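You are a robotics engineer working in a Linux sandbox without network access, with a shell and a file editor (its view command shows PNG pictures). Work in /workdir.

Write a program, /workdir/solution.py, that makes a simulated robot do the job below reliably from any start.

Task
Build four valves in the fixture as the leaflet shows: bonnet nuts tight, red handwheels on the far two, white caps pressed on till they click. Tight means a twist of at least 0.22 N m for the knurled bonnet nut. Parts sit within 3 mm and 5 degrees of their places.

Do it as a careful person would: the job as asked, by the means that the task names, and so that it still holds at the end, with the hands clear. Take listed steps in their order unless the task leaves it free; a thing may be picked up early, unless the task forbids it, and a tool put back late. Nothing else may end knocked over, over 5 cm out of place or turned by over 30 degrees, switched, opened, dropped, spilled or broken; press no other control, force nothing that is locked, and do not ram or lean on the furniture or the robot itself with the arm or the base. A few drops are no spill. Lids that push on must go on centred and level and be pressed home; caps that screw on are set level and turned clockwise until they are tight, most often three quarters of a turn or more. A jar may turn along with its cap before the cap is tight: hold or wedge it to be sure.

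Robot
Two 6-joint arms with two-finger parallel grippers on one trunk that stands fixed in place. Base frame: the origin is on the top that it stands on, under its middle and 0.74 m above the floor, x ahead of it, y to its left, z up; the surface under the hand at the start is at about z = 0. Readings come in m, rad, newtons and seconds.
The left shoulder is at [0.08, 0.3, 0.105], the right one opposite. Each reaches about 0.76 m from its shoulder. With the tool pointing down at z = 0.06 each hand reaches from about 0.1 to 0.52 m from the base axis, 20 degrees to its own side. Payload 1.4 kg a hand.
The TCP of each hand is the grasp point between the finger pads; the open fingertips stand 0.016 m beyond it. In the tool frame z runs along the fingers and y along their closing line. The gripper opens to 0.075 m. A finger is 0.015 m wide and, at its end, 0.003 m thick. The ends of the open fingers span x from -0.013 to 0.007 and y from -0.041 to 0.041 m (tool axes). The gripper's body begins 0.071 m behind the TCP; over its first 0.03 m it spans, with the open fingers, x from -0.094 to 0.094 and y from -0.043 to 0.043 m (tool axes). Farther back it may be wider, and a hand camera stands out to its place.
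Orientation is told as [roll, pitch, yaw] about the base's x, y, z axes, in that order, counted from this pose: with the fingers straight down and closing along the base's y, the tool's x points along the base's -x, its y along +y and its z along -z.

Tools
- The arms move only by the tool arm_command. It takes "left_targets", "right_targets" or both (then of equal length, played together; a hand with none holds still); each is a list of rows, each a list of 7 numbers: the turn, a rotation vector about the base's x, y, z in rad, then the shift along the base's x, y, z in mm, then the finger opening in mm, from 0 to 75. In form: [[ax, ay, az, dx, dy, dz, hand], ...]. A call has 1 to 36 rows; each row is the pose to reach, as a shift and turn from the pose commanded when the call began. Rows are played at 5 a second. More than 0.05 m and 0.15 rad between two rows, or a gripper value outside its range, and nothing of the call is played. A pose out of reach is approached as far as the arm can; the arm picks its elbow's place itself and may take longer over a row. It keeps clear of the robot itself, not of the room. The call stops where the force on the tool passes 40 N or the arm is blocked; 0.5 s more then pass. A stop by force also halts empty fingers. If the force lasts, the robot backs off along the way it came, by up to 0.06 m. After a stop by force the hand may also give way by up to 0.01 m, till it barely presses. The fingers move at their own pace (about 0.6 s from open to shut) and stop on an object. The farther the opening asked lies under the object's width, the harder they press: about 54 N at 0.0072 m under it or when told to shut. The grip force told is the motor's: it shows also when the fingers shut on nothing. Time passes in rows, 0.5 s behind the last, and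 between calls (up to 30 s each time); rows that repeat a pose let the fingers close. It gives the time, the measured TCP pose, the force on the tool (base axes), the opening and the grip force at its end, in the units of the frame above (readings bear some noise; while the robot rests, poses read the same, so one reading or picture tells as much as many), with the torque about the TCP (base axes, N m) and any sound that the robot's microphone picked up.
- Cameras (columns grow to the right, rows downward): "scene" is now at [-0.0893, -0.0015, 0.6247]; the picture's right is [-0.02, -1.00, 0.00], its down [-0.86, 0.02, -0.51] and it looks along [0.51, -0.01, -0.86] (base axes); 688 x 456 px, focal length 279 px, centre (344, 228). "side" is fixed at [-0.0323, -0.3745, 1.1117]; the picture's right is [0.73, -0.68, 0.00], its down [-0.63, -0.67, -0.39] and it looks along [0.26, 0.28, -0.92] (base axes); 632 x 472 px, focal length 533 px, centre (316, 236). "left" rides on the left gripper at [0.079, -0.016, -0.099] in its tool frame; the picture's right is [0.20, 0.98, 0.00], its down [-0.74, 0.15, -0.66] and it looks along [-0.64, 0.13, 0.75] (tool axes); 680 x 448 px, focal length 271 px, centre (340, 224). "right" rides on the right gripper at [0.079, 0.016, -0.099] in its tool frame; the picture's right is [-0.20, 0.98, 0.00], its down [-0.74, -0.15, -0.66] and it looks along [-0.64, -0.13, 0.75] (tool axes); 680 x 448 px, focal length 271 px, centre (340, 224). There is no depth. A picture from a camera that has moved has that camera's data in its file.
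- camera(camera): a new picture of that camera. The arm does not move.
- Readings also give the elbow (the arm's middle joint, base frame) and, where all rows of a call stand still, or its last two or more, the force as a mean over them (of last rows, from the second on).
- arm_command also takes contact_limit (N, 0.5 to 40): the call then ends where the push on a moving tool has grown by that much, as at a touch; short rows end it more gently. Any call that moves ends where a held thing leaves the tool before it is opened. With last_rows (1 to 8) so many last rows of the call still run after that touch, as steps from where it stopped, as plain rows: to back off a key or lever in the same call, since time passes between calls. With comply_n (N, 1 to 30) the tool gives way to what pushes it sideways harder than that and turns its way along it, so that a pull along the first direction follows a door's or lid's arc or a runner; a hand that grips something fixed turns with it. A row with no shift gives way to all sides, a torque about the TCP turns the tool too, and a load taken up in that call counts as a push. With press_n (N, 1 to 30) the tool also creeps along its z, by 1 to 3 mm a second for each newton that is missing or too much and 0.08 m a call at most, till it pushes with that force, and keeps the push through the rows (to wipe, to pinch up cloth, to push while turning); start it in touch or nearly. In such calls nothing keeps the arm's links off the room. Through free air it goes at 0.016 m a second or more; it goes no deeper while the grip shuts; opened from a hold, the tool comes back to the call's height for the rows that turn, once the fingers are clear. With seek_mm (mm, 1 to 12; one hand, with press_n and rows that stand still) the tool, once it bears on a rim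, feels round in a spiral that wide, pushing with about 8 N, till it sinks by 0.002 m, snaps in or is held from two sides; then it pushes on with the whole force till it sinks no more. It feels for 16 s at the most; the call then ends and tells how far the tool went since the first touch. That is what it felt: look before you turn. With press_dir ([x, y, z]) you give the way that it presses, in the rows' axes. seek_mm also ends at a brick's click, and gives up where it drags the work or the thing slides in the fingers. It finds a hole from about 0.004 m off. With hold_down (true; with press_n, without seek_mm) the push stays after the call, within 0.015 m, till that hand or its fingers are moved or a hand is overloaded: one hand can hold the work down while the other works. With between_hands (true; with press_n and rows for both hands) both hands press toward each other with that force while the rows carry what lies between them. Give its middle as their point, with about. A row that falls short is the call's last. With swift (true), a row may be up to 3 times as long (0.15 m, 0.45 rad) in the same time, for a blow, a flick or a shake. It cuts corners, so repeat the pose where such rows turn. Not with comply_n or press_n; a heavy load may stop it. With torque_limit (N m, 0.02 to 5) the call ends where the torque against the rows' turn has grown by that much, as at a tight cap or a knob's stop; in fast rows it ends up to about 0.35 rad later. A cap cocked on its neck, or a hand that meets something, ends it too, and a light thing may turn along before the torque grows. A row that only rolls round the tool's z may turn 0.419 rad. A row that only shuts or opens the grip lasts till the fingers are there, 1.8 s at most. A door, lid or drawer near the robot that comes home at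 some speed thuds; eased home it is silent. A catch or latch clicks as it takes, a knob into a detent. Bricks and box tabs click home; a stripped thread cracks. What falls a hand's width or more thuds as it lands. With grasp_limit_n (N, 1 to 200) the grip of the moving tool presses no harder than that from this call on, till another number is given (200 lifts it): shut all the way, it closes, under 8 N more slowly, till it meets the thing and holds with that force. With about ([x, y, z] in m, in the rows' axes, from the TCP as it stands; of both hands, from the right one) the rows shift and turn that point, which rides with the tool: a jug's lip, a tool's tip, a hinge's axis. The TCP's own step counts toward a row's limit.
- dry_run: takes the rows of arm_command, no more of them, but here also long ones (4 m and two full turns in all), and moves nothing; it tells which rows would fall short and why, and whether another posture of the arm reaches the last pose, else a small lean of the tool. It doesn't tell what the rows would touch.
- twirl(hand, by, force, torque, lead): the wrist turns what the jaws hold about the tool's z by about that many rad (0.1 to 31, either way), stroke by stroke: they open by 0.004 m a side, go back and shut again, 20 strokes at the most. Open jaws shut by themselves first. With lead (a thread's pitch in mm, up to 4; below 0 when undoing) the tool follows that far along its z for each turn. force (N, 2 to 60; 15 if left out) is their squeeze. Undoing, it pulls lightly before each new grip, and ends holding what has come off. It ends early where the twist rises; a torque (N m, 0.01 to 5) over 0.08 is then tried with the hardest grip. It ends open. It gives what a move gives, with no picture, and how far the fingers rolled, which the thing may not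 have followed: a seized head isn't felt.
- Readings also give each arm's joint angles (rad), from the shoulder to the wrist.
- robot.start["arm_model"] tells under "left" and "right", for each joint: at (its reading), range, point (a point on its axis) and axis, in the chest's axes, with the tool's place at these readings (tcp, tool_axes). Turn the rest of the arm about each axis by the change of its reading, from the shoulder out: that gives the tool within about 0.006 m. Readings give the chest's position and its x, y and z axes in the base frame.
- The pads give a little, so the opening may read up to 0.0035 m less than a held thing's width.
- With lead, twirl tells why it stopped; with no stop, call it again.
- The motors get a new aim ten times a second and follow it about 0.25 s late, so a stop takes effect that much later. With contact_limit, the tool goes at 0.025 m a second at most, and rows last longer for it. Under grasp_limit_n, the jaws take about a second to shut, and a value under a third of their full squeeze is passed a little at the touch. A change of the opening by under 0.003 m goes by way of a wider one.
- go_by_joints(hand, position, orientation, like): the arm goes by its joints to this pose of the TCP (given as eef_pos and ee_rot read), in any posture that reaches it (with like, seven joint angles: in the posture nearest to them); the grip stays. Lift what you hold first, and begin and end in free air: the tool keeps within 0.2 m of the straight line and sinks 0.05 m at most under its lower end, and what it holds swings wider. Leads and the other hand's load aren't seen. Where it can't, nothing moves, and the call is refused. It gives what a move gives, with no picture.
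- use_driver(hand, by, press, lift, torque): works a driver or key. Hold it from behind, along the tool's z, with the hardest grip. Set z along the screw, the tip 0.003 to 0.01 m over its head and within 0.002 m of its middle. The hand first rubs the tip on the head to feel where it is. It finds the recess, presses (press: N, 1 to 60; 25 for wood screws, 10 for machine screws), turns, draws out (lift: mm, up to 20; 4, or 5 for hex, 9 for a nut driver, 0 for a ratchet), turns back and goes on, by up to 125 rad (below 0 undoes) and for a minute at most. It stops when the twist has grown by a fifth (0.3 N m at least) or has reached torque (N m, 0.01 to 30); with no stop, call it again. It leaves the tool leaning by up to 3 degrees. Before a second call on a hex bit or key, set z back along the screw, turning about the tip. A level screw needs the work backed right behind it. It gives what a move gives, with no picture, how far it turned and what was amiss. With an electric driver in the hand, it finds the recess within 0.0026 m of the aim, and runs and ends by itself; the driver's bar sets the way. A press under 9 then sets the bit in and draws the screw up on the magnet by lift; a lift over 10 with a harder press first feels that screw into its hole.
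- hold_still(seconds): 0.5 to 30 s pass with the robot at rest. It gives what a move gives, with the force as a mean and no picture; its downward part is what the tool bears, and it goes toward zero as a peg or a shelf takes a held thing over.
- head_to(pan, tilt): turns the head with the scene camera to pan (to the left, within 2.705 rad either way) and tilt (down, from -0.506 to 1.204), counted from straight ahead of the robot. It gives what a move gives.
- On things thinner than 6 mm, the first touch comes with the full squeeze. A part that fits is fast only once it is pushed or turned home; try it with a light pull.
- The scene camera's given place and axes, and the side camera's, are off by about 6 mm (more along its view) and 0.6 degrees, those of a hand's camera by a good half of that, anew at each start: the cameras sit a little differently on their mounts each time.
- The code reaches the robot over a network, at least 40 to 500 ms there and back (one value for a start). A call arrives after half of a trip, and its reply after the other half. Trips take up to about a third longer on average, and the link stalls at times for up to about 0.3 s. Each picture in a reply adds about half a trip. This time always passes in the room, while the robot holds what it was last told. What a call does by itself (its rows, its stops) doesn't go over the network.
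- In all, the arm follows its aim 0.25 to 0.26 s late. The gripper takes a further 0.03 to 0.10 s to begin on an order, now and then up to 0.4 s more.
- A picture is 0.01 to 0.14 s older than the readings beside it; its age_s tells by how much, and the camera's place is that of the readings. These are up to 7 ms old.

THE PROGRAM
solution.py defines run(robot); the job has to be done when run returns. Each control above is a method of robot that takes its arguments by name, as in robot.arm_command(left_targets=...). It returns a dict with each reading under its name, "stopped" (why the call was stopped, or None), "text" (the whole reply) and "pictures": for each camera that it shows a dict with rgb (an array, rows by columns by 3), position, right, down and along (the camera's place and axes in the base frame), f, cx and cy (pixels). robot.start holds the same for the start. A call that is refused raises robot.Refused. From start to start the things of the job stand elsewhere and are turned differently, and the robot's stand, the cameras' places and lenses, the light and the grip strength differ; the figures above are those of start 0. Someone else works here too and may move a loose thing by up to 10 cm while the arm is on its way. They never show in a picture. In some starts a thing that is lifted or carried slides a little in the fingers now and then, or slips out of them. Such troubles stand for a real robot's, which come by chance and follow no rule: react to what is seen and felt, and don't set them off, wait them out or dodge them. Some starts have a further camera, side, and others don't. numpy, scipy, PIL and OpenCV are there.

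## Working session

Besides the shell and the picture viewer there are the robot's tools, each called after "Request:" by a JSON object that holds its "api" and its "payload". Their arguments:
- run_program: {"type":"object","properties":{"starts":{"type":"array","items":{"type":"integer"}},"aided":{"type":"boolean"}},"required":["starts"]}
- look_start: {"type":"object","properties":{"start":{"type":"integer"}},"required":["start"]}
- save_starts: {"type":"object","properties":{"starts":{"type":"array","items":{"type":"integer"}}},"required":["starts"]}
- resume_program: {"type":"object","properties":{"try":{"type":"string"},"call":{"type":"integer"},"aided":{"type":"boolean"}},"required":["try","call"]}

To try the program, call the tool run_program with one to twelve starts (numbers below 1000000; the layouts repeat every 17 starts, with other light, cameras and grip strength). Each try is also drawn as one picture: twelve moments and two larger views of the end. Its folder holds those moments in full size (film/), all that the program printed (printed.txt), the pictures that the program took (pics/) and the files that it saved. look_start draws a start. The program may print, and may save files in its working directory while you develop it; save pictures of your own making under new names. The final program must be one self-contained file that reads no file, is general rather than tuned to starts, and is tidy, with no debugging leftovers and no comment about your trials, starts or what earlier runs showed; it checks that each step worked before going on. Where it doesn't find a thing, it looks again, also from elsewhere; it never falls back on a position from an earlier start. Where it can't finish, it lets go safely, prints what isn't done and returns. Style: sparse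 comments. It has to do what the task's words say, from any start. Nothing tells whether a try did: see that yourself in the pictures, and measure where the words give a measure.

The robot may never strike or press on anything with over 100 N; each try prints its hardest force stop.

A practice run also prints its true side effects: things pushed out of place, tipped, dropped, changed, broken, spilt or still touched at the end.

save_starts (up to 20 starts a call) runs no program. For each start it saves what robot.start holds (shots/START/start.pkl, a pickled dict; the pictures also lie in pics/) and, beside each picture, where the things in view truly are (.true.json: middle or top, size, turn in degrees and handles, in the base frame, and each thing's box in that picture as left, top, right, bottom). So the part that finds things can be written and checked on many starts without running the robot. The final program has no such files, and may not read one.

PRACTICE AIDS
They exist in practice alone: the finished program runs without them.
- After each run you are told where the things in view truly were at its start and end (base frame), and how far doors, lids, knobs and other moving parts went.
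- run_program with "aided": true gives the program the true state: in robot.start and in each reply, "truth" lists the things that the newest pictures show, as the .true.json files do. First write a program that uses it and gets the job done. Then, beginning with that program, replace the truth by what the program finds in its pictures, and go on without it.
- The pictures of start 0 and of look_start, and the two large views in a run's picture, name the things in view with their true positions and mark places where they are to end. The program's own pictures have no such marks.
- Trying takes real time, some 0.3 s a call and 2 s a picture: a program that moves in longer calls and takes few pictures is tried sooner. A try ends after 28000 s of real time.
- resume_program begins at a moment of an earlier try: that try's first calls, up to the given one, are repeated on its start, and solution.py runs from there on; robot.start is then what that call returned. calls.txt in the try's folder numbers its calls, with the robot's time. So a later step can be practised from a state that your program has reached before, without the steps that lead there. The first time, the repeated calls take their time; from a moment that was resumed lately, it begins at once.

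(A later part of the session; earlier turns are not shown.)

```bash
cd /workdir; cat src/a_kin.py src/b_vis.py
```

```text
"""Builds four three-way valves in the fixture: bodies, spindles, bonnet nuts, handwheels, caps."""
import itertools

import cv2
import numpy as np
from scipy.optimize import least_squares
from scipy.spatial.transform import Rotation

from dbg import dbg, snap, checkpoint  # DEV
cv2.setNumThreads(1)

# ---------------------------------------------------------------- geometry and kinematics

UP = np.array([0.0, 0.0, 1.0])
DOWN = np.diag([-1.0, 1.0, -1.0])
BASES = {"left": np.array([0.06, 0.3, 0.105]), "right": np.array([0.06, -0.3, 0.105])}
LINKS = np.array([[0.02, 0, 0], [0, 0, 0.264], [0.245, 0, 0.06], [0, 0, -0.074], [0, 0, 0], [-0.044, 0, -0.1663]])
AXES = np.eye(3)[[2, 1, 1, 1, 0, 2]]
LOW = np.array([-2.58, -1.536, -1.536, -3.107, -1.536, -2.059])
HIGH = np.array([2.58, 2.059, 1.483, -0.035, 1.536, 2.059])


def unit(v):
    return v / np.maximum(np.linalg.norm(v, axis=-1, keepdims=True), 1e-12)


def turn(vector):
    return Rotation.from_rotvec(vector).as_matrix()


def turn_of(matrix):
    return Rotation.from_matrix(matrix).as_rotvec()


def rot_z(angle):
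    c, s = np.cos(angle), np.sin(angle)
    return np.array([[c, -s, 0], [s, c, 0], [0, 0, 1.0]])


def rot_y(angle):
    c, s = np.cos(angle), np.sin(angle)
    return np.array([[c, 0, s], [0, 1.0, 0], [-s, 0, c]])


def pose(R=np.eye(3), p=(0, 0, 0)):
    T = np.eye(4)
    T[:3, :3], T[:3, 3] = R, p
    return T


def poses(R, p):
    T = np.tile(np.eye(4), (len(R), 1, 1))
    T[:, :3, :3], T[:, :3, 3] = R, p
    return T


def inv(T):
    return pose(T[:3, :3].T, -T[:3, :3].T @ T[:3, 3])


def apply(T, points):
    return np.asarray(points) @ T[:3, :3].T + T[:3, 3]


def lifted(T, height):
    return pose(p=UP * height) @ T


def moved(T, twist, pivot):
    R = turn(twist[:3])
    return pose(R, pivot - R @ pivot + twist[3:]) @ T


def tilt_of(T):
    return np.arccos(np.clip(T[2, 2], -1, 1))


def heading(v):
    return np.arctan2(v[1], v[0])


def gap(a, b):
    return np.linalg.norm(np.asarray(a)[..., :2] - np.asarray(b)[..., :2], axis=-1)


def between(A, B, count):
    change, shift = turn_of(B[:3, :3] @ A[:3, :3].T), B[:3, 3] - A[:3, 3]
    return [pose(turn(change * t) @ A[:3, :3], A[:3, 3] + shift * t) for t in np.arange(1, count + 1) / count]


def chain(side, postures):
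    """Tool poses and joint places for rows of joint angles."""
    R, points = np.eye(3), [np.tile(BASES[side], (len(postures), 1))]
    for angles, axis, link in zip(np.transpose(postures), AXES, LINKS):
        R = R @ turn(angles[:, None] * axis)
        points.append(points[-1] + R @ link)
    return poses(R @ DOWN, points[-1]), np.stack(points, 1)


def inverse(side, T):
    """Joint angles, elbow up, for one or many tool poses; NaN beyond the arm's length."""
    R = T[..., :3, :3] @ DOWN
    w = T[..., :3, 3] - R @ LINKS[5] - BASES[side]
    q1 = np.arctan2(w[..., 1], w[..., 0])
    c, s = np.cos(q1)[..., None], np.sin(q1)[..., None]
    outward, sideways = c * R[..., 0, :] + s * R[..., 1, :], c * R[..., 1, :] - s * R[..., 0, :]
    pitch = np.arctan2(outward[..., 2], R[..., 2, 2])
    x = np.hypot(w[..., 0], w[..., 1]) - 0.02 + 0.074 * np.sin(pitch)
    z = w[..., 2] + 0.074 * np.cos(pitch)
    upper, fore, span = 0.264, np.hypot(0.245, 0.06), np.hypot(x, z)
    span = np.where((span > 0.08) & (span < upper + fore), span, np.nan)
    q2 = np.arctan2(x, z) - np.arccos((upper ** 2 + span ** 2 - fore ** 2) / (2 * upper * span))
    q3 = np.arctan2(x - upper * np.sin(q2), z - upper * np.cos(q2)) - np.arctan2(0.245, 0.06) - q2
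    return np.stack([q1, q2, q3, pitch - q2 - q3, -np.arcsin(np.clip(sideways[..., 2], -1, 1)),
                     np.arctan2(sideways[..., 0], sideways[..., 1])], -1)


def slack(q):
    """How far a posture keeps from the joints' ends and from the stretched elbow (rad)."""
    ends = np.minimum(q - LOW, HIGH - q).min(-1)
    return np.nan_to_num(np.minimum(ends, (q[..., 2] + 1.15) / 4), nan=-1.0)


# ---------------------------------------------------------------- models of the fixture, the parts and the hand

PLATE_TOP = 0.0142
NESTS = np.array([[0.048, 0.055], [0.048, -0.055], [-0.048, 0.055], [-0.048, -0.055]])
PLATE = np.array([[-0.1029, -0.1041, 0], [0.0794, 0.1041, PLATE_TOP]])
LUGS = np.array([[-0.026, -0.126, 0], [0.003, 0.126, 0.008]])
BLOCKS = np.array([[[x + cx - dx, y + s * cy - dy, PLATE_TOP], [x + cx + dx, y + s * cy + dy, PLATE_TOP + 0.011]]
                   for x, y in NESTS for s in (-1, 1)
                   for cx, cy, dx, dy in ((-0.02115, 0.02165, 0.00887, 0.00936), (0.0158, 0.0235, 0.0035, 0.0085))])
FINGER = np.array([[-24.8, 0, -8.1], [-5.8, 0, 15.3], [4.9, 0.1, 15.6], [5.8, 2.6, 15.7], [6.5, 7.2, -12.6],
                   [7.9, 23.3, -54.8]]) / 1000


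def corners(box):
    return np.array(list(itertools.product(*np.transpose(box))))


def points_along(a, b, count, sign):
    """Edge rows: point, tangent, and +1 or -1 if the left side is brighter or darker (0: unknown)."""
    a, b = np.asarray(a), np.asarray(b)
    return np.c_[np.linspace(a, b, count + 2)[1:-1], np.tile([*unit(b - a), sign], (count, 1))]


def all_block_edges():
    """Edge rows, each with a face that must look at the eye and one that must look away."""
    rows, normals = [], np.array([[0, 1, 0], [-1, 0, 0], [0, -1, 0], [1, 0, 0], [0, 1, 0]])
    for (x0, y0, z0), (x1, y1, z1) in BLOCKS:
        ring = [(x1, y1), (x0, y1), (x0, y0), (x1, y0), (x1, y1)]
        for a, b, face, following in zip(ring, ring[1:], normals, normals[1:]):
            count = 5 if gap(a, b) > 0.012 else 2
            for start, end, n, front, back in (((*a, z1), (*b, z1), count, UP, -UP), ((*a, z0), (*b, z0), count, face, -UP),
                                               ((*b, z0), (*b, z1), 2, face, following), ((*b, z1), (*b, z0), 2, following, face)):
                rows.append(np.c_[points_along(start, end, n, 1), np.tile([*front, *back], (n, 1))])
    return np.vstack(rows)


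BLOCK_EDGES = all_block_edges()


def block_edges(eye):
    toward = eye - BLOCK_EDGES[:, :3]
    return BLOCK_EDGES[((toward * BLOCK_EDGES[:, 7:10]).sum(1) > 0) & ((toward * BLOCK_EDGES[:, 10:]).sum(1) < 0)]


def open_finger_edges(width):
    outlines = [((FINGER + [0, width / 2, 0]) * [1, s, 1], s) for s in (1, -1)]
    return np.vstack([points_along(a, b, count, s) for outline, s in outlines
                      for a, b, count in zip(outline, outline[1:], (14, 5, 2, 10, 12))])


def hand_hulls(width):
    tip = np.vstack([FINGER[:5], [[0.0065, 0, -0.0126], [-0.028, 0.007, -0.0126], [-0.0058, 0.0026, 0.0153]]])
    root = np.vstack([corners([[-0.028, 0, -0.0126], [0.0065, 0.0072, -0.0126]]),
                      corners([[-0.07, 0, -0.075], [0.008, 0.027, -0.06]])])
    rail = corners([[-0.094, -0.05 - width / 4, -0.15], [0.01, 0.05 + width / 4, -0.06]])
    return [(hull + [0, width / 2, 0]) * [1, s, 1] for hull in (tip, root) for s in (1, -1)] + [rail]


def hand_balls(width):
    """Balls (x, y, z, radius) in the tool frame that fill the fingers, the gripper and its camera."""
    finger = [(x, y, z, y) for y, z, xs in ((1.6, 14.2, (-6, -1, 4.5)), (2.4, 6, (-12, -4, 4)), (3.2, -4, (-20, -8, 3)),
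                                            (4.5, -16, (-28, -13, 2)), (7.5, -30, (-36, -18, 0)),
                                            (11, -47, (-46, -25, -3)), (14, -66, (-60, -33, -6))) for x in xs]
    finger = np.array(finger) / 1000 + [0, width / 2, 0, 0]
    body = [(x, y, -88, 17) for x in (-77, -44, -10) for y in (-32, 0, 32)]
    body += [(-44, 0, z, 42) for z in (-125, -166)] + [(35, 0, -125, 22), (86, -16, -108, 27), (86, 16, -108, 27)]
    return np.vstack([finger, finger * [1, -1, 1, 1], np.array(body) / 1000])


class Shape:
    """A part, in mm: cylinders (axis, radius, from, to), circular marks (axis, radius, height, contrast sign),
    and the height and diameter at which it is gripped."""

    def __init__(self, cylinders, marks, grip, width):
        self.cylinders = [(np.roll(np.eye(3), 2 - axis, 0), r / 1000, a / 1000, b / 1000) for axis, r, a, b in cylinders]
        self.marks = np.vstack([self.circle(np.roll(np.eye(3), 2 - axis, 0), r / 1000, z / 1000, sign, 16 + 4 * int(r / 2))
                                for axis, r, z, sign in marks])
        self.grip, self.width = grip / 1000, width / 1000
        self.hulls = [np.vstack([self.circle(A, r, z, 0, 20)[:, :3] for z in (a, b)]) for A, r, a, b in self.cylinders]
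        self.points = np.vstack(self.hulls)
        self.foot, self.top = self.points[:, 2].min(), self.points[:, 2].max()
        self.middle, self.radius = UP * (self.foot + self.top) / 2, gap(self.points, (0, 0)).max()

    @staticmethod
    def circle(A, radius, z, sign, count):
        angles = np.arange(count) * 2 * np.pi / count
        c, s = np.cos(angles), np.sin(angles)
        return np.c_[np.c_[radius * c, radius * s, z + 0 * c] @ A, np.c_[-s, c, 0 * c] @ A, sign + 0 * c]

    def hides(self, points, eye):
        hidden = np.zeros(len(points), bool)
        for A, radius, z0, z1 in self.cylinders:
            p, d = points @ A.T, unit(eye - points) @ A.T + 1e-9
            a, b = (d[:, :2] ** 2).sum(1), (p[:, :2] * d[:, :2]).sum(1)
            half = np.sqrt(np.maximum(b ** 2 - a * ((p[:, :2] ** 2).sum(1) - (radius - 1e-4) ** 2), 0))
            ends = np.sort((np.array([z0 + 1e-4, z1 - 1e-4]) - p[:, 2:]) / d[:, 2:], 1)
            enter, leave = np.maximum((-b - half) / a, ends[:, 0]), np.minimum((-b + half) / a, ends[:, 1])
            hidden |= leave > np.maximum(enter, 0)
        return hidden

    def edges(self, eye):
        rows = [self.marks]
        for A, radius, z0, z1 in self.cylinders:
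            x, y, _ = A @ eye
            if np.hypot(x, y) > 2 * radius and z1 - z0 > 0.0135:
                for s in (1, -1):
                    angle = np.arctan2(y, x) + s * np.arccos(radius / np.hypot(x, y))
                    side = radius * (np.cos(angle) * A[0] + np.sin(angle) * A[1])
                    rows.append(points_along(side + z0 * A[2], side + z1 * A[2], int((z1 - z0) / 0.0018), 0))
        rows = np.vstack(rows)
        return rows[~self.hides(rows[:, :3], eye)]

    def distance(self, points):
        nearest = np.inf
        for A, radius, z0, z1 in self.cylinders:
            p = points @ A.T
            out, over = np.hypot(p[..., 0], p[..., 1]) - radius, np.maximum(z0 - p[..., 2], p[..., 2] - z1)
            nearest = np.minimum(nearest, np.hypot(np.maximum(out, 0), np.maximum(over, 0)) + np.minimum(np.maximum(out, over), 0))
        return nearest

    def resting(self, R, place, level=0.0):
        """The pose with this orientation whose middle is over the place and that touches the level."""
        return pose(R, [*(place[:2] - (R @ self.middle)[:2]), level - (self.points @ R[2]).min()])


WHEEL = Shape([(2, 22, 0, 13.1), (2, 9.3, 13.1, 13.9)], [(2, 17.2, 13.1, -1), (2, 9.3, 13.9, 1), (2, 4.4, 13.9, -1)], 12, 45)
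SHAPES = {
    "body": Shape([(1, 10.7, -24, 24), (1, 11.6, -38, -24), (1, 11.6, 24, 38), (0, 10.7, -22, 0), (0, 11.6, -36, -22),
                   (2, 13.9, 0, 37), (2, 12.8, 37, 39.2)],
                  [(1, 6.9, -38, 0), (1, 6.9, 38, 0), (0, 6.9, -36, 0), (2, 11.1, 39.2, 0), (2, 12.8, 39.2, 0)], 35, 28),
    "spindle": Shape([(2, 9.1, 0, 21.5), (2, 13.1, 21.5, 23.6), (2, 6.3, 23.6, 40), (2, 3.9, 40, 61.6), (2, 2.7, 61.6, 64)],
                     [(2, 13.1, 23.6, 0), (2, 6.0, 40, 0), (2, 3.9, 61.6, 0), (2, 2.7, 64, 0)], 37, 12.6),
    "nut": Shape([(2, 17.9, 0, 15.3), (2, 10.8, 15.3, 18)], [(2, 17.9, 15.3, 0), (2, 10.2, 18, 0), (2, 7.1, 18, 0)], 12.5, 36.5),
    "red wheel": WHEEL,
    "blue wheel": WHEEL,
    "cap": Shape([(2, 8.4, 0, 14.5)], [(2, 8.4, 14.5, 1), (2, 8.4, 0.5, 0)], 13, 17),
}

# ---------------------------------------------------------------- pictures


def sample(image, pixels, how=cv2.INTER_LINEAR):
    pixels = np.clip(pixels, -9999, 9999).astype(np.float32)
    if pixels.ndim == 2:
        return sample(image, pixels[None], how)[0] if len(pixels) else image[0, :0]
    return cv2.remap(image, pixels[..., 0], pixels[..., 1], how)


def disc(radius):
    return cv2.getStructuringElement(cv2.MORPH_ELLIPSE, (2 * radius + 1,) * 2)


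def grid(reach, step, axes=np.eye(3)[:2]):
    ticks = np.arange(-round(reach / step), round(reach / step) + 1) * step
    return np.array(list(itertools.product(ticks, repeat=len(axes)))) @ axes


class View:
    def __init__(self, picture):
        self.rgb = np.ascontiguousarray(picture["rgb"])
        self.f, self.centre = picture["f"], np.array([picture["cx"], picture["cy"]]) - 0.5
        axes = np.array([picture["right"], picture["down"], picture["along"]]).T
        self.T = pose(turn(turn_of(axes)), picture["position"])
        self.soft = cv2.GaussianBlur(self.rgb.astype(np.float32), (0, 0), 0.7)
        light = np.log(cv2.GaussianBlur(self.soft, (0, 0), 1.0) + 20)
        self.slopes = [cv2.Sobel(light, -1, 1, 0) / 8, cv2.Sobel(light, -1, 0, 1) / 8]
        self.free = np.zeros(self.rgb.shape[:2], np.uint8)
        self.free[3:-3, 3:-3] = 1

    def project(self, points):
        local = (points - self.T[:3, 3]) @ self.T[:3, :3]
        return local[..., :2] / np.maximum(local[..., 2:], 0.004) * self.f + self.centre

    def on_level(self, pixels, z):
        flat = (np.asarray(pixels, float) - self.centre) / self.f
        rays = np.concatenate([flat, np.ones_like(flat[..., :1])], -1) @ self.T[:3, :3].T
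        return self.T[:3, 3] + rays * (z - self.T[2, 3]) / np.minimum(rays[..., 2:], -0.01)

    def cover(self, hulls, grow=0):
        mask = np.zeros_like(self.free)
        for hull in hulls:
            depth = (hull - self.T[:3, 3]) @ self.T[:3, 2] - 0.02
            front = depth > 0
            if front.any():
                share = depth[front, None] / (depth[front, None] - depth[~front])
                cuts = hull[front, None] + share[..., None] * (hull[~front] - hull[front, None])
                pixels = self.project(np.vstack([hull[front], cuts.reshape(-1, 3)]))
                cv2.fillConvexPoly(mask, cv2.convexHull((pixels * 16).astype(np.int32)), 1, shift=4)
        return cv2.dilate(mask, disc(grow)) if grow else mask

    def without(self, hulls, grow=3):
        return self.free & (1 - self.cover(hulls, grow))

    def colours(self):
        """Masks by hue, measured against the green mat so that a colour cast cancels."""
        light = np.log(cv2.GaussianBlur(self.soft, (0, 0), 0.6) + 8)
        red, blue = light[..., 0] - light[..., 1], light[..., 2] - light[..., 1]
        green = (red < -0.1) & (blue < 0) & (red + blue < -0.28) & (red + blue > -0.55)
        mat = [np.median(c[green][::7]) for c in (red, blue, light[..., 1])] if green.sum() > 3000 else (-0.24, -0.14, 4.8)
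        red, blue, bright = red - mat[0], blue - mat[1], light.min(2) - mat[2]
        masks = {"red": (red > 0.65) & (blue > -0.2), "blue": (blue > 0.38) & (red < 0.02)}
        masks["mat"] = (red + 0.4 * blue < 0.11) & (np.abs(blue) < 0.15) & (bright > -1.3)
        masks["brass"] = (red - blue > 0.3) & (blue < -0.07) & (red > 0.07) & ~masks["red"]
        glint = (bright > 0.25) & (blue < 0.6 * red) & ~masks["mat"]
        for _ in range(8):
            masks["brass"] |= glint & (cv2.dilate(masks["brass"].astype(np.uint8), disc(1)) > 0)
        coloured = cv2.dilate((masks["red"] | masks["blue"] | masks["brass"]).astype(np.uint8), disc(2)) > 0
        masks["grey"] = ~(masks["mat"] | coloured)
        masks["white"] = masks["grey"] & (bright > 0.1)
        masks["slate"] = masks["grey"] & (blue - 0.4 * red > 0.06)
        return {name: mask.astype(np.uint8) for name, mask in masks.items()}


def shown_edges(view, edges, T, free):
    rows = edges(apply(inv(T), view.T[:3, 3]))
    points = apply(T, rows[:, :3])
    pixels = view.project(points)
    along = unit(view.project(points + rows[:, 3:6] @ T[:3, :3].T * 1e-5) - pixels)
    keep = sample(free, pixels, cv2.INTER_NEAREST) > 0
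    return points[keep], pixels[keep], (along[:, ::-1] * [1, -1])[keep], rows[keep, 6]


def best_shift(view, edges, T, shifts, free):
    """The model's pose under the shift that lays most of its edges on edges of the picture, and that share."""
    points, _, normals, signs = shown_edges(view, edges, T, np.ones_like(free))
    if len(points) < 10:
        return T, 0.0
    step = 1 + len(points) // 200
    pixels, (nx, ny), signs = view.project(points[::step] + shifts[:, None]), normals[::step].T[:, :, None], signs[::step]
    gx, gy = (sample(slope, pixels) for slope in view.slopes)
    across = gx * nx + gy * ny
    strength = np.where(signs == 0, (across ** 2).sum(2), np.maximum(across.sum(2) * signs, 0) ** 2 / 3)
    match = (strength / ((gx ** 2 + gy ** 2).sum(2) + 0.04 ** 2)) ** 2
    seen = sample(free, pixels, cv2.INTER_NEAREST)
    scores = (match * seen).sum(1) / (seen.sum(1) + 0.1 * seen.shape[1])
    return pose(p=shifts[scores.argmax()]) @ T, scores.max()


def nearest_edges(view, pixels, normals, signs, reach):
    """Offset along each normal to the likeliest edge of the picture, and that edge's contrast."""
    steps = np.arange(-reach - 0.75, reach + 0.76, 0.25)
    profile = sample(view.soft, pixels[:, None] + normals[:, None] * steps[:, None], cv2.INTER_CUBIC)
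    jump = profile[:, 4:] - profile[:, :-4]
    strength = np.where(signs[:, None] == 0, np.linalg.norm(jump, axis=2), jump.sum(2) * signs[:, None] / 3 ** 0.5)
    before, here, after, steps = strength[:, :-2], strength[:, 1:-1], strength[:, 2:], steps[3:-3]
    peaks = np.where((here >= before) & (here > after) & (here > 4), here, 0)
    k = (np.arange(len(pixels)), (np.sqrt(peaks) * np.exp(-0.5 * (steps / reach) ** 2)).argmax(1))
    bend = np.minimum(before[k] - 2 * here[k] + after[k], -1e-6)
    return steps[k[1]] + 0.25 * np.clip(0.5 * (before[k] - after[k]) / bend, -1, 1), peaks[k]


def fit_edges(view, edges, expected, spread, free, start=None, pivot=None, reaches=(4, 3, 2, 1.5, 1.5)):
    """The pose near the expected one (spread: turn and shift about the pivot) that lays a model's edges on the
    picture's, with the share and the number of edge points that fit."""
    pivot = expected[:3, 3] if pivot is None else pivot
    change = np.eye(4) if start is None else start @ inv(expected)
    twist, prior = np.r_[turn_of(change[:3, :3]), apply(change, pivot) - pivot], np.diag(1 / np.square(spread))
    for reach in reaches:
        points, pixels, normals, signs = shown_edges(view, edges, moved(expected, twist, pivot), free)
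        if len(points) < 10:
            return expected, 0.0, 0
        offsets, contrast = nearest_edges(view, pixels, normals, signs, reach)
        slope = ((view.project(points + np.eye(3)[:, None] * 1e-5) - pixels) * normals).sum(2).T / 1e-5
        J, step = np.c_[np.cross(points - pivot - twist[3:], slope), slope], np.zeros(6)
        for scale in np.geomspace(reach, max(0.45, reach / 4), 5):
            weights = 2 * contrast ** 2 / (contrast ** 2 + 12.0 ** 2) / (1 + ((offsets - J @ step) / scale) ** 2) ** 2
            step = np.linalg.solve(J.T @ (J * weights[:, None]) + prior, J.T @ (weights * offsets) - prior @ twist)
        twist = np.r_[turn_of(turn(step[:3]) @ turn(twist[:3])), twist[3:] + step[3:]]
    good = (np.abs(offsets - J @ step) < 0.7) & (contrast > 5)
    return moved(expected, twist, pivot), good.mean(), good.sum()


def find_pattern(view, image, boxes, surround):
    """Where, seen from above, the image is highest on the boxes' tops and low round them; and how well that matches."""
    cell = 0.003
    xs, ys = np.arange(-0.1, 0.8, cell), np.arange(-0.85, 0.85, cell)
    level = np.full((len(xs), len(ys)), 0.75 * boxes[0, 1, 2] + 0.25 * boxes[0, 0, 2])
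    plan = sample(image.astype(np.float32), view.project(np.stack([*np.meshgrid(xs, ys, indexing="ij"), level], -1)))
    plan += np.random.default_rng(0).normal(0, 0.02, plan.shape).astype(np.float32) - cv2.GaussianBlur(plan, (0, 0), surround)
    patch, best = grid(40 * cell, cell, np.eye(2)).reshape(81, 81, 1, 2), (None, -1.0)
    for yaw in np.radians(np.arange(-90, 91, 3.0)):
        local = patch @ rot_z(yaw)[:2, :2]
        pattern = ((local > boxes[:, 0, :2] - 0.001) & (local < boxes[:, 1, :2] + 0.001)).all(3).any(2).astype(np.float32)
        pattern = cv2.GaussianBlur(pattern, (0, 0), 0.7) - cv2.GaussianBlur(pattern, (0, 0), surround)
        _, score, _, (j, i) = cv2.minMaxLoc(cv2.matchTemplate(plan, pattern, cv2.TM_CCOEFF_NORMED))
        if score > best[1]:
            best = pose(rot_z(yaw), [xs[i + 40], ys[j + 40], 0]), score
    return best
```

```bash
cd /workdir; cat src/c_bench.py src/d_arm.py
```

```text
# ---------------------------------------------------------------- what stands on the bench

HUES = {"body": "grey", "spindle": "brass", "nut": "brass", "red wheel": "red", "blue wheel": "blue", "cap": "grey"}
ON_TABLE = [0.01, 0.01, 0.1, 0.01, 0.01, 0.002]
RACK = np.array([[-0.102, -0.023, 0], [0.102, 0.023, 0.021]])
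LEAFLET = np.array([[0, -0.22, 0], [0.12, 0.22, 0.31]])
STAND = [(pose(rot_y(-0.2), [0.008, 0, 0]), np.array([[-0.022, -0.022, 0], [0.022, 0.022, 0.5]])),
         (pose(), np.array([[-0.048, -0.048, 0], [0.048, 0.048, 0.05]]))]
STAND += [(pose(p=base * [1, 1, 0]), np.array([[-0.036, -0.105, 0], [0.036, 0.105, 0.02]])) for base in BASES.values()]


class Thing:
    def __init__(self, kind, T, merit=0.0, eye=None):
        self.kind, self.shape, self.T, self.merit = kind, SHAPES[kind], T, merit
        self.eye, self.failures, self.fast = self.middle + UP if eye is None else eye, 0, False

    @property
    def middle(self):
        return apply(self.T, self.shape.middle)

    @property
    def upright(self):
        return tilt_of(self.T) < 0.2

    def hulls(self):
        return [apply(self.T, hull) for hull in self.shape.hulls]


def ways_to_lie(kind):
    """Orientations in which a part comes to rest: the usual ones, then those of a part that has fallen."""
    yaws = [rot_z(yaw) for yaw in np.radians(np.arange(0, 360, 15))]
    if kind == "body":
        return yaws, [R @ side for R in yaws for side in (rot_y(1.5), rot_y(-2.35), turn([2.35, 0, 0]), turn([-2.35, 0, 0]))]
    if kind == "spindle":
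        return yaws[:1], [R @ rot_y(lean) for R in yaws for lean in (1.38, 1.8)]
    return yaws[:1], [R @ rot_y(np.pi / 2) for R in yaws[:12]]


def match_outline(view, shape, R, level, blob, origin, free):
    """Rests the shape on a level under a blob; gives the overlap of the two outlines and the pose."""
    middle = np.argwhere(blob).mean(0)[::-1] + origin
    height = level + (R @ shape.middle)[2] - (shape.points @ R[2]).min()
    aim = view.on_level(middle, height)
    T, overlap = shape.resting(R, aim, level), 0.0
    for last in (False, True):
        drawn = np.zeros_like(blob)
        for pixels in (view.project(apply(T, shape.points)) - origin).reshape(len(shape.hulls), -1, 2):
            cv2.fillConvexPoly(drawn, cv2.convexHull((np.clip(pixels, -999, 999) * 16).astype(np.int32)), 1, shift=4)
        whole = drawn.sum()
        drawn &= free
        if drawn.sum() < 0.55 * whole + 1:
            return 0.0, T
        overlap = (drawn & blob).sum() / (drawn | blob).sum() * (drawn.sum() / whole) ** 0.3
        if not last:
            T = pose(p=aim - view.on_level(np.argwhere(drawn).mean(0)[::-1] + origin, height)) @ T
    return overlap, T


def sharpen(view, shape, T, free):
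    """Refines the pose of a part on the table by its edges; gives the pose and the share of edges that fit."""
    pixel = np.linalg.norm(T[:3, 3] - view.T[:3, 3]) / view.f
    start, _ = best_shift(view, shape.edges, T, grid(0.003 + 2 * pixel, 1.2 * pixel), free)
    return fit_edges(view, shape.edges, start, ON_TABLE, free, pivot=apply(T, shape.middle), reaches=(3, 2, 1.5, 1.5))[:2]


def identify(view, kinds, level, blob, origin, free):
    """The part that explains a blob best, or None."""
    window = free[origin[1]:origin[1] + blob.shape[0], origin[0]:origin[0] + blob.shape[1]]
    best = (0.0, None)
    for fallen in (0, 1):
        tried = [(*match_outline(view, SHAPES[kind], R, level(kind), blob, origin, window), kind)
                 for kind in kinds for R in ways_to_lie(kind)[fallen]]
        for overlap, T, kind in sorted(tried, key=lambda t: -t[0])[:2]:
            if overlap > 0.5:
                pixel = np.linalg.norm(T[:3, 3] - view.T[:3, 3]) / view.f
                T, share = sharpen(view, SHAPES[kind], T, free) if pixel < 0.0015 else (T, 0.55)
                score = overlap + 0.5 * share - (0.04 + 70 * pixel) * fallen
                if score > max(best[0], 0.85):
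                    best = score, Thing(kind, T, score - 250 * pixel, view.T[:3, 3])
        if best[0] > 1.15:
            break
    return best[1]


def box_distance(points, box):
    beyond = np.maximum(box[0] - points, points - box[1])
    return np.linalg.norm(np.maximum(beyond, 0), axis=-1) + np.minimum(beyond.max(-1), 0)


def rod_distance(points, a, b):
    along = np.clip(((points - a) * (b - a)).sum(-1) / ((b - a) ** 2).sum(-1), 0, 1)
    return np.linalg.norm(points - a - along[..., None] * (b - a), axis=-1)


def arm_rods(joints):
    """An arm's links as (end, end, radius), from its joint places."""
    foot = joints[..., 0, :] * [1, 1, 0]
    return [(foot, joints[..., 0, :], 0.043)] + [(joints[..., i, :], joints[..., j, :], radius) for i, j, radius in
                                                 ((1, 2, 0.048), (2, 3, 0.045), (3, 4, 0.045), (4, 6, 0.09))]


class Bench:
    def __init__(self, fixture):
        self.fixture = fixture
        self.leaflet = self.rack = None
        self.loose, self.built, self.arms = [], [[] for _ in NESTS], []

    def boxes(self):
        found = [(T, box) for T, box in ((self.leaflet, LEAFLET), (self.rack, RACK)) if T is not None]
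        blocks = np.array([BLOCKS[:, 0].min(0), BLOCKS[:, 1].max(0)])
        return [(self.fixture, box) for box in (PLATE, LUGS, blocks)] + STAND + found

    def mounted(self):
        return [thing for stack in self.built for thing in stack]

    def level(self, place, kind):
        """The height of what a part would stand on here; a spindle sinks into the rack."""
        for T, box, height in ((self.rack, RACK, 0.005 if kind == "spindle" else 0.02), (self.fixture, PLATE, PLATE_TOP)):
            if T is not None and box_distance(apply(inv(T), place)[:2], box[:, :2]) < -0.006:
                return height
        return 0.0

    def distance(self, points, ignore=()):
        """Distance of points from everything on the bench but the table and the arms, up to 0.1 m."""
        nearest = np.full(points.shape[:-1], 0.1)
        for T, box in self.boxes():
            nearest = np.minimum(nearest, box_distance(apply(inv(T), points), box))
        for thing in self.loose + self.mounted():
            near = np.abs(points - thing.middle).max(-1) < 0.11
            if thing not in ignore and near.any():
                nearest[near] = np.minimum(nearest[near], thing.shape.distance(apply(inv(thing.T), points[near])))
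        return nearest

    def robot_hulls(self, view):
        ball = unit(grid(1, 1, np.eye(3)))
        rods = [rod for arm in self.arms for rod in arm_rods(arm.joint_places())]
        return [np.vstack([a + ball * r, b + ball * r]) for a, b, r in rods if rod_distance(view.T[:3, 3], a, b) > r + 0.05]

    def note_leaflet(self, view):
        white = view.colours()["white"] & view.without(self.robot_hulls(view))
        for contour in sorted(cv2.findContours(white, cv2.RETR_EXTERNAL, cv2.CHAIN_APPROX_SIMPLE)[0], key=cv2.contourArea)[:-4:-1]:
            ring = view.on_level(cv2.approxPolyDP(cv2.convexHull(contour), 4, True)[:, 0], 0)
            edges = [(a, b) for a, b in zip(ring, np.roll(ring, 1, 0)) if 0.36 < abs(a[1] - b[1]) < gap(a, b) < 0.5]
            if edges:
                a, b = sorted(min(edges, key=lambda e: e[0][0] + e[1][0]), key=lambda p: p[1])
                if 0.3 < a[0] < 0.9:
                    self.leaflet = pose(rot_z(np.arctan2(a[0] - b[0], b[1] - a[1])) @ rot_y(0.55), (a + b) / 2 - [0.008, 0, 0])
                    return

    def note_rack(self, view):
        masks = view.colours()
        clear = view.without([apply(T, corners(box)) for T, box in self.boxes()] + self.robot_hulls(view))
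        clear &= 1 - cv2.morphologyEx(1 - masks["mat"], cv2.MORPH_OPEN, disc(20))
        rack, score = find_pattern(view, clear * (masks["slate"] + masks["grey"] - masks["white"]), RACK[None], 12)
        self.rack = rack if score > 0.55 else None

    def note(self, view, around=None):
        """Brings the list of loose parts up to date with a picture; gives the parts that it shows."""
        masks = view.colours()
        fixed = [apply(T, corners(box + [[-0.004], [0.004]])) for T, box in self.boxes()]
        fixture, stand = fixed[:3], fixed[3:len(fixed) - (self.rack is not None)]
        clear = view.without(stand + self.robot_hulls(view) + [hull for thing in self.mounted() for hull in thing.hulls()], 2)
        bare = clear & view.without(fixture, 1)
        for thing in list(self.loose):
            drawn = view.cover(thing.hulls())
            close = np.linalg.norm(thing.middle - view.T[:3, 3]) < 0.4
            if close and sample(clear, view.project(thing.shape.points), cv2.INTER_NEAREST).mean() > 0.7:
                if (drawn & clear & masks[HUES[thing.kind]]).sum() < 0.1 * (drawn & clear).sum():
                    self.loose.remove(thing)
        seen = [thing for hue in ("brass", "red", "blue", "grey")
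                for thing in self.parts_in(view, hue, masks, bare if hue == "grey" else clear, around)]
        return [self.merge(thing, around is not None) for thing in seen]

    def parts_in(self, view, hue, masks, free, around):
        mask = cv2.morphologyEx(cv2.morphologyEx(masks[hue] & free, cv2.MORPH_CLOSE, disc(1)), cv2.MORPH_OPEN, disc(1))
        for contour in cv2.findContours(mask, cv2.RETR_EXTERNAL, cv2.CHAIN_APPROX_NONE)[0]:
            x, y, w, h = cv2.boundingRect(contour)
            place = view.on_level([x + w / 2, y + h / 2], 0.012)
            rays = unit(view.on_level(contour[::2, 0], 0.012) - view.T[:3, 3])
            size = np.linalg.norm(np.ptp(rays, axis=0)) * np.linalg.norm(place - view.T[:3, 3])
            kinds = [kind for kind, shape in SHAPES.items()
                     if HUES[kind] == hue and 0.4 < size / np.linalg.norm(np.ptp(shape.points, axis=0)) < 1.4]
            if (not kinds or rays[:, 2].mean() > -0.35 or min(gap(place, base) for base in BASES.values()) > 0.75
                    or place[0] < -0.1 or (around is not None and gap(place, around) > 0.13)):
                continue
            origin = np.maximum([x - w // 2 - 4, y - h // 2 - 4], 0)
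            window = np.s_[origin[1]:y + h + h // 2 + 4, origin[0]:x + w + w // 2 + 4]
            blob = cv2.drawContours(np.zeros_like(mask), [contour], 0, 1, -1)[window] & free[window]
            if hue == "grey" and (blob & masks["white"][window]).sum() < (0.03 if "body" in kinds else 0.15) * blob.sum():
                continue
            place = view.on_level([x + w / 2, y + h / 2], 0.03)
            thing = identify(view, kinds, lambda kind: self.level(place, kind), blob, origin, free)
            if thing:
                yield thing

    def merge(self, new, fresh):
        """Two sightings are of one part if the line of sight of the poorer passes through the better."""
        for old in sorted(self.loose, key=lambda old: gap(old.middle, new.middle)):
            poorer, better = sorted((old, new), key=lambda thing: thing.merit)
            radius = max(old.shape.radius, new.shape.radius)
            in_line = rod_distance(better.middle, poorer.eye, poorer.middle) < 0.008 + radius and poorer.merit < 0.85
            if HUES[old.kind] == HUES[new.kind] and gap(old.middle, new.middle) < (0.04 if in_line else 0.008) + radius:
                if new.merit > old.merit - 0.25 * fresh:
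                    old.kind, old.shape, old.T, old.merit, old.eye = new.kind, new.shape, new.T, new.merit, new.eye
                return old
        self.loose.append(new)
        return new


# ---------------------------------------------------------------- one arm

ERROR_MEAN = np.array([0, -0.015, 0] + [0] * 9)
ERROR_SPREAD = np.array([0.008, 0.01, 0.02, 0.015, 0.015, 0.008] + [0.01] * 3 + [0.06] * 3)


class Trouble(Exception):
    """A step went wrong and has to be tried afresh."""


def sag(q):
    return np.sin(q @ np.array([[0, 0, 0], [1, 1, 0], [0, 1, 0], [0, 1, 0], [0, 0, 1], [0, 0, 0]])) @ \
        np.array([[0, 0.006, 0, 0, 0, 0], [0, 0, 0, -0.01, 0, 0], [0, 0, 0, 0, -0.008, 0]])


class Arm:
    """Poses are true ones, in the bench's frame. The arm's errors (base pose, joint zeros) are learnt from pictures
    of the fixture."""

    def __init__(self, robot, side):
        self.robot, self.side, self.outward = robot, side, 1 if side == "left" else -1
        self.bench = self.held = None
        self.clicked = False
        self.read(robot.start)
        self.aim, self.opening = self.reading, min(self.width, 0.075)
        self.mount = inv(self.reading) @ View(robot.start["pictures"][side]).T
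        self.sightings, self.drift = [], np.eye(4)
        self.use_errors(ERROR_MEAN)
        self.rest = np.array([1.7 * self.outward, -0.2, 0.32, -0.2, 0, 0])

    def read(self, reply):
        self.reply = reply
        self.clicked |= any(sound in str(reply.get("heard")) for sound in ("snap", "click"))
        self.reading = pose(Rotation.from_euler("xyz", reply[self.side + "_ee_rot"]).as_matrix() @ DOWN, reply[self.side + "_eef_pos"])
        self.q, self.width = inverse(self.side, self.reading), reply[self.side + "_gripper_width"]

    def use_errors(self, errors):
        self.errors, self.base = errors, moved(np.eye(4), errors[:6], BASES[self.side] * [1, 1, 0] + [0.25, 0, 0])

    def true_poses(self, postures):
        postures = np.asarray(postures)
        T, joints = chain(self.side, postures + self.errors[6:] + sag(postures))
        return self.drift @ self.base @ T, apply(self.drift @ self.base, joints)

    @property
    def T(self):
        return self.true_poses([self.q])[0][0]

    def joint_places(self):
        return self.true_poses([self.q])[1][0]

    def posture(self, T):
        q = inverse(self.side, inv(self.drift @ self.base) @ np.asarray(T)) - self.errors[6:]
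        return q - sag(q - sag(q))

    def learn(self, camera):
        self.sightings.append((self.q, camera @ inv(self.mount)))
        postures, seen = (np.array(column) for column in zip(*self.sightings))

        def misfit(errors):
            self.use_errors(errors)
            T = self.true_poses(postures)[0]
            return np.r_[turn_of(T[:, :3, :3] @ seen[:, :3, :3].transpose(0, 2, 1)).ravel() / 0.004,
                         (T - seen)[:, :3, 3].ravel() / 0.001, (errors - ERROR_MEAN) / ERROR_SPREAD]

        self.drift = np.eye(4)
        self.use_errors(least_squares(misfit, self.errors, x_scale=ERROR_SPREAD, loss="soft_l1", f_scale=2, max_nfev=20).x)

    # ---- seeing

    def look(self):
        view = View(self.robot.camera(camera=self.side)["pictures"][self.side])
        view.T = self.mount
        view.free = view.without(hand_hulls(self.width), 2)
        view.T = self.T @ self.mount
        return view

    def fit_mount(self):
        """Finds where the camera sits on the hand from the outline of the open fingers."""
        view = View(self.robot.camera(camera=self.side)["pictures"][self.side])
        view.T = np.eye(4)
        rows = open_finger_edges(self.width)
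        shifts = grid(1, 0.2, np.diag([0.005, 0.005, 0.014]))
        start, _ = best_shift(view, lambda eye: rows, inv(self.mount), shifts, view.free)
        T, share, _ = fit_edges(view, lambda eye: rows, inv(self.mount), [0.004] * 3 + [0.002, 0.002, 0.005], view.free,
                                start, np.zeros(3))
        return share, inv(T)

    def sight_fixture(self, view, rough=False):
        """The camera's true pose as the fixture's blocks show it, or None."""
        hulls = [hull for thing in self.bench.mounted() + self.bench.loose for hull in thing.hulls()]
        free = view.without(hulls + [apply(self.T, hull) for hull in (self.held.hulls() if self.held else [])])
        tries = [(np.zeros(3), 0.008)] * (not rough) + [(np.zeros(3), 0.04)] + [(0.06 * s * d, 0.04) for d in np.eye(3) for s in (1, -1)]
        best = (None, 0.5, 0)
        for lean, reach in tries:
            guess = moved(self.bench.fixture, np.r_[lean, 0, 0, 0], view.T[:3, 3])
            start, _ = best_shift(view, block_edges, guess, grid(reach, 0.002), free)
            fit = fit_edges(view, block_edges, self.bench.fixture, np.repeat([0.1, 0.03] if rough else [0.01, 0.003], 3), free,
                            start, self.T[:3, 3], (10, 8, 6) * rough + (4, 3, 2, 1.5, 1.5))
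            if fit[1] > best[1] and fit[2] > 35:
                best = fit
            if best[1] > 0.68:
                break
        return None if best[0] is None else self.bench.fixture @ inv(best[0]) @ view.T

    def look_at_fixture(self):
        """A picture whose pose, like the arm's from now on, is set right by the fixture if it shows."""
        view = self.look()
        camera = self.sight_fixture(view)
        dbg("sight", None if camera is None else (apply(camera @ inv(view.T), self.T[:3, 3]) - self.T[:3, 3]) * 1000)  # DEV
        if camera is not None:
            self.drift, view.T = camera @ inv(view.T) @ self.drift, camera
        return view

    # ---- moving

    def play(self, postures, opening=None, **options):
        """Sends one row per posture; tells whether all of them ran."""
        self.opening = self.opening if opening is None else min(opening, 0.075)
        path, last = [], self.aim
        for T in chain(self.side, np.asarray(postures))[0]:
            steps = max(np.linalg.norm(T[:3, 3] - last[:3, 3]) / 0.048, np.linalg.norm(turn_of(T[:3, :3] @ last[:3, :3].T)) / 0.145)
            path += between(last, T, int(steps) + 1)
            last = T
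        for k in range(0, len(path), 36):
            rows = [np.r_[turn_of(T[:3, :3] @ self.aim[:3, :3].T), (T[:3, 3] - self.aim[:3, 3]) * 1000, self.opening * 1000].tolist()
                    for T in path[k:k + 36]]
            self.read(self.robot.arm_command(**{self.side + "_targets": rows}, **options))
            stopped = self.reply["stopped"] or "out of reach" in self.reply["text"]
            self.aim = self.reading if stopped else path[k:k + 36][-1]
            if self.held and (self.width < 0.002 or "left the tool" in str(stopped)):
                kind, self.held = self.held.kind, None
                raise Trouble(f"the {kind} slipped out of the fingers")
            if stopped:
                return False
        return True

    def aimed(self):
        return self.true_poses([inverse(self.side, self.aim)])[0][0]

    def follow(self, path, opening=None, **options):
        postures = self.posture(path)
        if slack(postures).min() < -0.01:
            raise Trouble("the way is out of reach")
        return self.play(postures, opening, **options)

    def line(self, T, step=0.01, opening=None, **options):
        start = self.aimed()
        return self.follow(between(start, T, int(np.linalg.norm(T[:3, 3] - start[:3, 3]) / step) + 1), opening, **options)

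    def grip(self, opening, **options):
        return self.play([inverse(self.side, self.aim)], opening, **options)

    def settle(self, T, tolerance, point=(0, 0, 0), tries=6):
        """Nudges the command until a point of the tool is where the pose has it, for the joints stick and give."""
        for k in range(tries):
            miss = apply(T, point) - apply(self.T, point)
            if np.linalg.norm(miss * [1, 1, 0.6]) < tolerance:
                return True
            self.follow([pose(p=miss * 0.85) @ self.aimed()])
        return False

    def room(self, postures, width, ignore=(), load=None):
        """For each posture the hand's distance from things and from the robot, and its height over the table."""
        T, joints = self.true_poses(postures)
        balls = hand_balls(width)
        if load is not None:
            balls = np.vstack([balls, np.c_[load, np.zeros(len(load))]])
        points = np.einsum("nij,bj->nbi", T[:, :3, :3], balls[:, :3]) + T[:, None, :3, 3]
        nearest = self.bench.distance(points, ignore) - balls[:, 3]
        others = [rod for arm in self.bench.arms if arm is not self for rod in arm_rods(arm.joint_places())]
        for a, b, radius in arm_rods(joints[:, None])[:2] + others:
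            nearest = np.minimum(nearest, 3 * (rod_distance(points, a, b) - radius - balls[:, 3] - 0.005))
        return nearest.min(1), (points[..., 2] - balls[:, 3]).min(1)

    def raised(self, q, height, leeway=0.12):
        """A posture near q with the hand at that height: the tool leans, and draws in, as far as needed."""
        T = self.true_poses([q])[0][0]
        if T[2, 3] >= height:
            return q
        outward, across = rot_z(q[0]).T[:2]
        tries = np.array(sorted(itertools.product(np.arange(0, 0.7, 0.03), np.arange(0, leeway + 0.001, 0.015)),
                                key=lambda t: t[0] + 14 * t[1]))
        postures = self.posture(poses(turn(-tries[:, :1] * across) @ T[:3, :3], [*T[:2, 3], height] - tries[:, 1:] * outward))
        good = slack(postures) > 0.015
        return postures[good.argmax()] if good.any() else q

    def ways(self, start, goal):
        yield [start, goal]
        for height in (0.09, 0.13, 0.17, 0.21):
            a, b = self.raised(start, height), self.raised(goal, height)
            yield [start, a, b, goal]
        for shoulder in (0.1, 0.45):
            c, d = (np.array([q[0], shoulder, -0.15 - shoulder, -0.1, 0, q[5]]) for q in (a, b))
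            yield from ([start, a, (c + d) / 2, b, goal], [start, a, c, d, b, goal], [start, a, c * 0.7, d * 0.7, b, goal])
        for change in np.random.default_rng(0).normal(0, [0.3, 0.2, 0.2, 0.1, 0.1, 0.7], (40, 2, 6)):
            yield [start, *np.clip([a, b] + change, LOW + 0.05, HIGH - 0.05), goal]

    def travel(self, goal, opening=None):
        """Goes to a posture by the first of some ways over and around things that keeps clear of them."""
        load = apply(self.held.T, self.held.shape.points[::5]) if self.held else None
        width = max(self.width, opening or 0)
        best = (-1.0, None)
        for way in self.ways(inverse(self.side, self.aim), goal):
            fine = np.vstack([np.linspace(p, q, 2 + int(np.abs(p - q).max() / 0.03)) for p, q in zip(way, way[1:])])
            room = np.minimum(*self.room(fine, width, load=load))
            T = chain(self.side, fine)[0]
            ends = [room[k] + 0.25 * np.linalg.norm(T[:, :3, 3] - T[k, :3, 3], axis=1) - 0.004 for k in (0, -1)]
            spare = (room - np.minimum(np.minimum(*ends), 0.018)).min()
            if spare > best[0]:
                best = spare, fine, T
            if spare >= 0:
                break
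        if best[0] < -0.01:
            raise Trouble("no clear way")
        _, fine, T = best
        shifts = np.linalg.norm(np.diff(T[:, :3, 3], axis=0), axis=1)
        turns = np.linalg.norm(turn_of(T[1:, :3, :3] @ T[:-1, :3, :3].transpose(0, 2, 1)), axis=1)
        rows = np.r_[0, np.cumsum(np.max([shifts / 0.04, turns / 0.14, np.abs(np.diff(fine, axis=0)).max(1) / 0.2], 0) + 1e-9)]
        ticks = np.r_[np.arange(0.5, rows[-1] - 0.6, 1), max(rows[-1] - 0.3, 0), rows[-1]]
        if not self.play(np.transpose([np.interp(ticks, rows, angles) for angles in fine.T]), opening):
            raise Trouble("the arm was stopped on its way")

    def rise(self, height):
        goal = self.true_poses([self.raised(self.posture(self.aimed()), self.T[2, 3] + height)])[0][0]
        if not (self.line(goal, 0.012) or self.line(goal, 0.006)):
            raise Trouble("the hand is caught")

    def parked(self):
        return np.abs(self.q - self.rest).max() < 0.1

    def park(self):
        if not self.parked():
            self.travel(self.rest)
```

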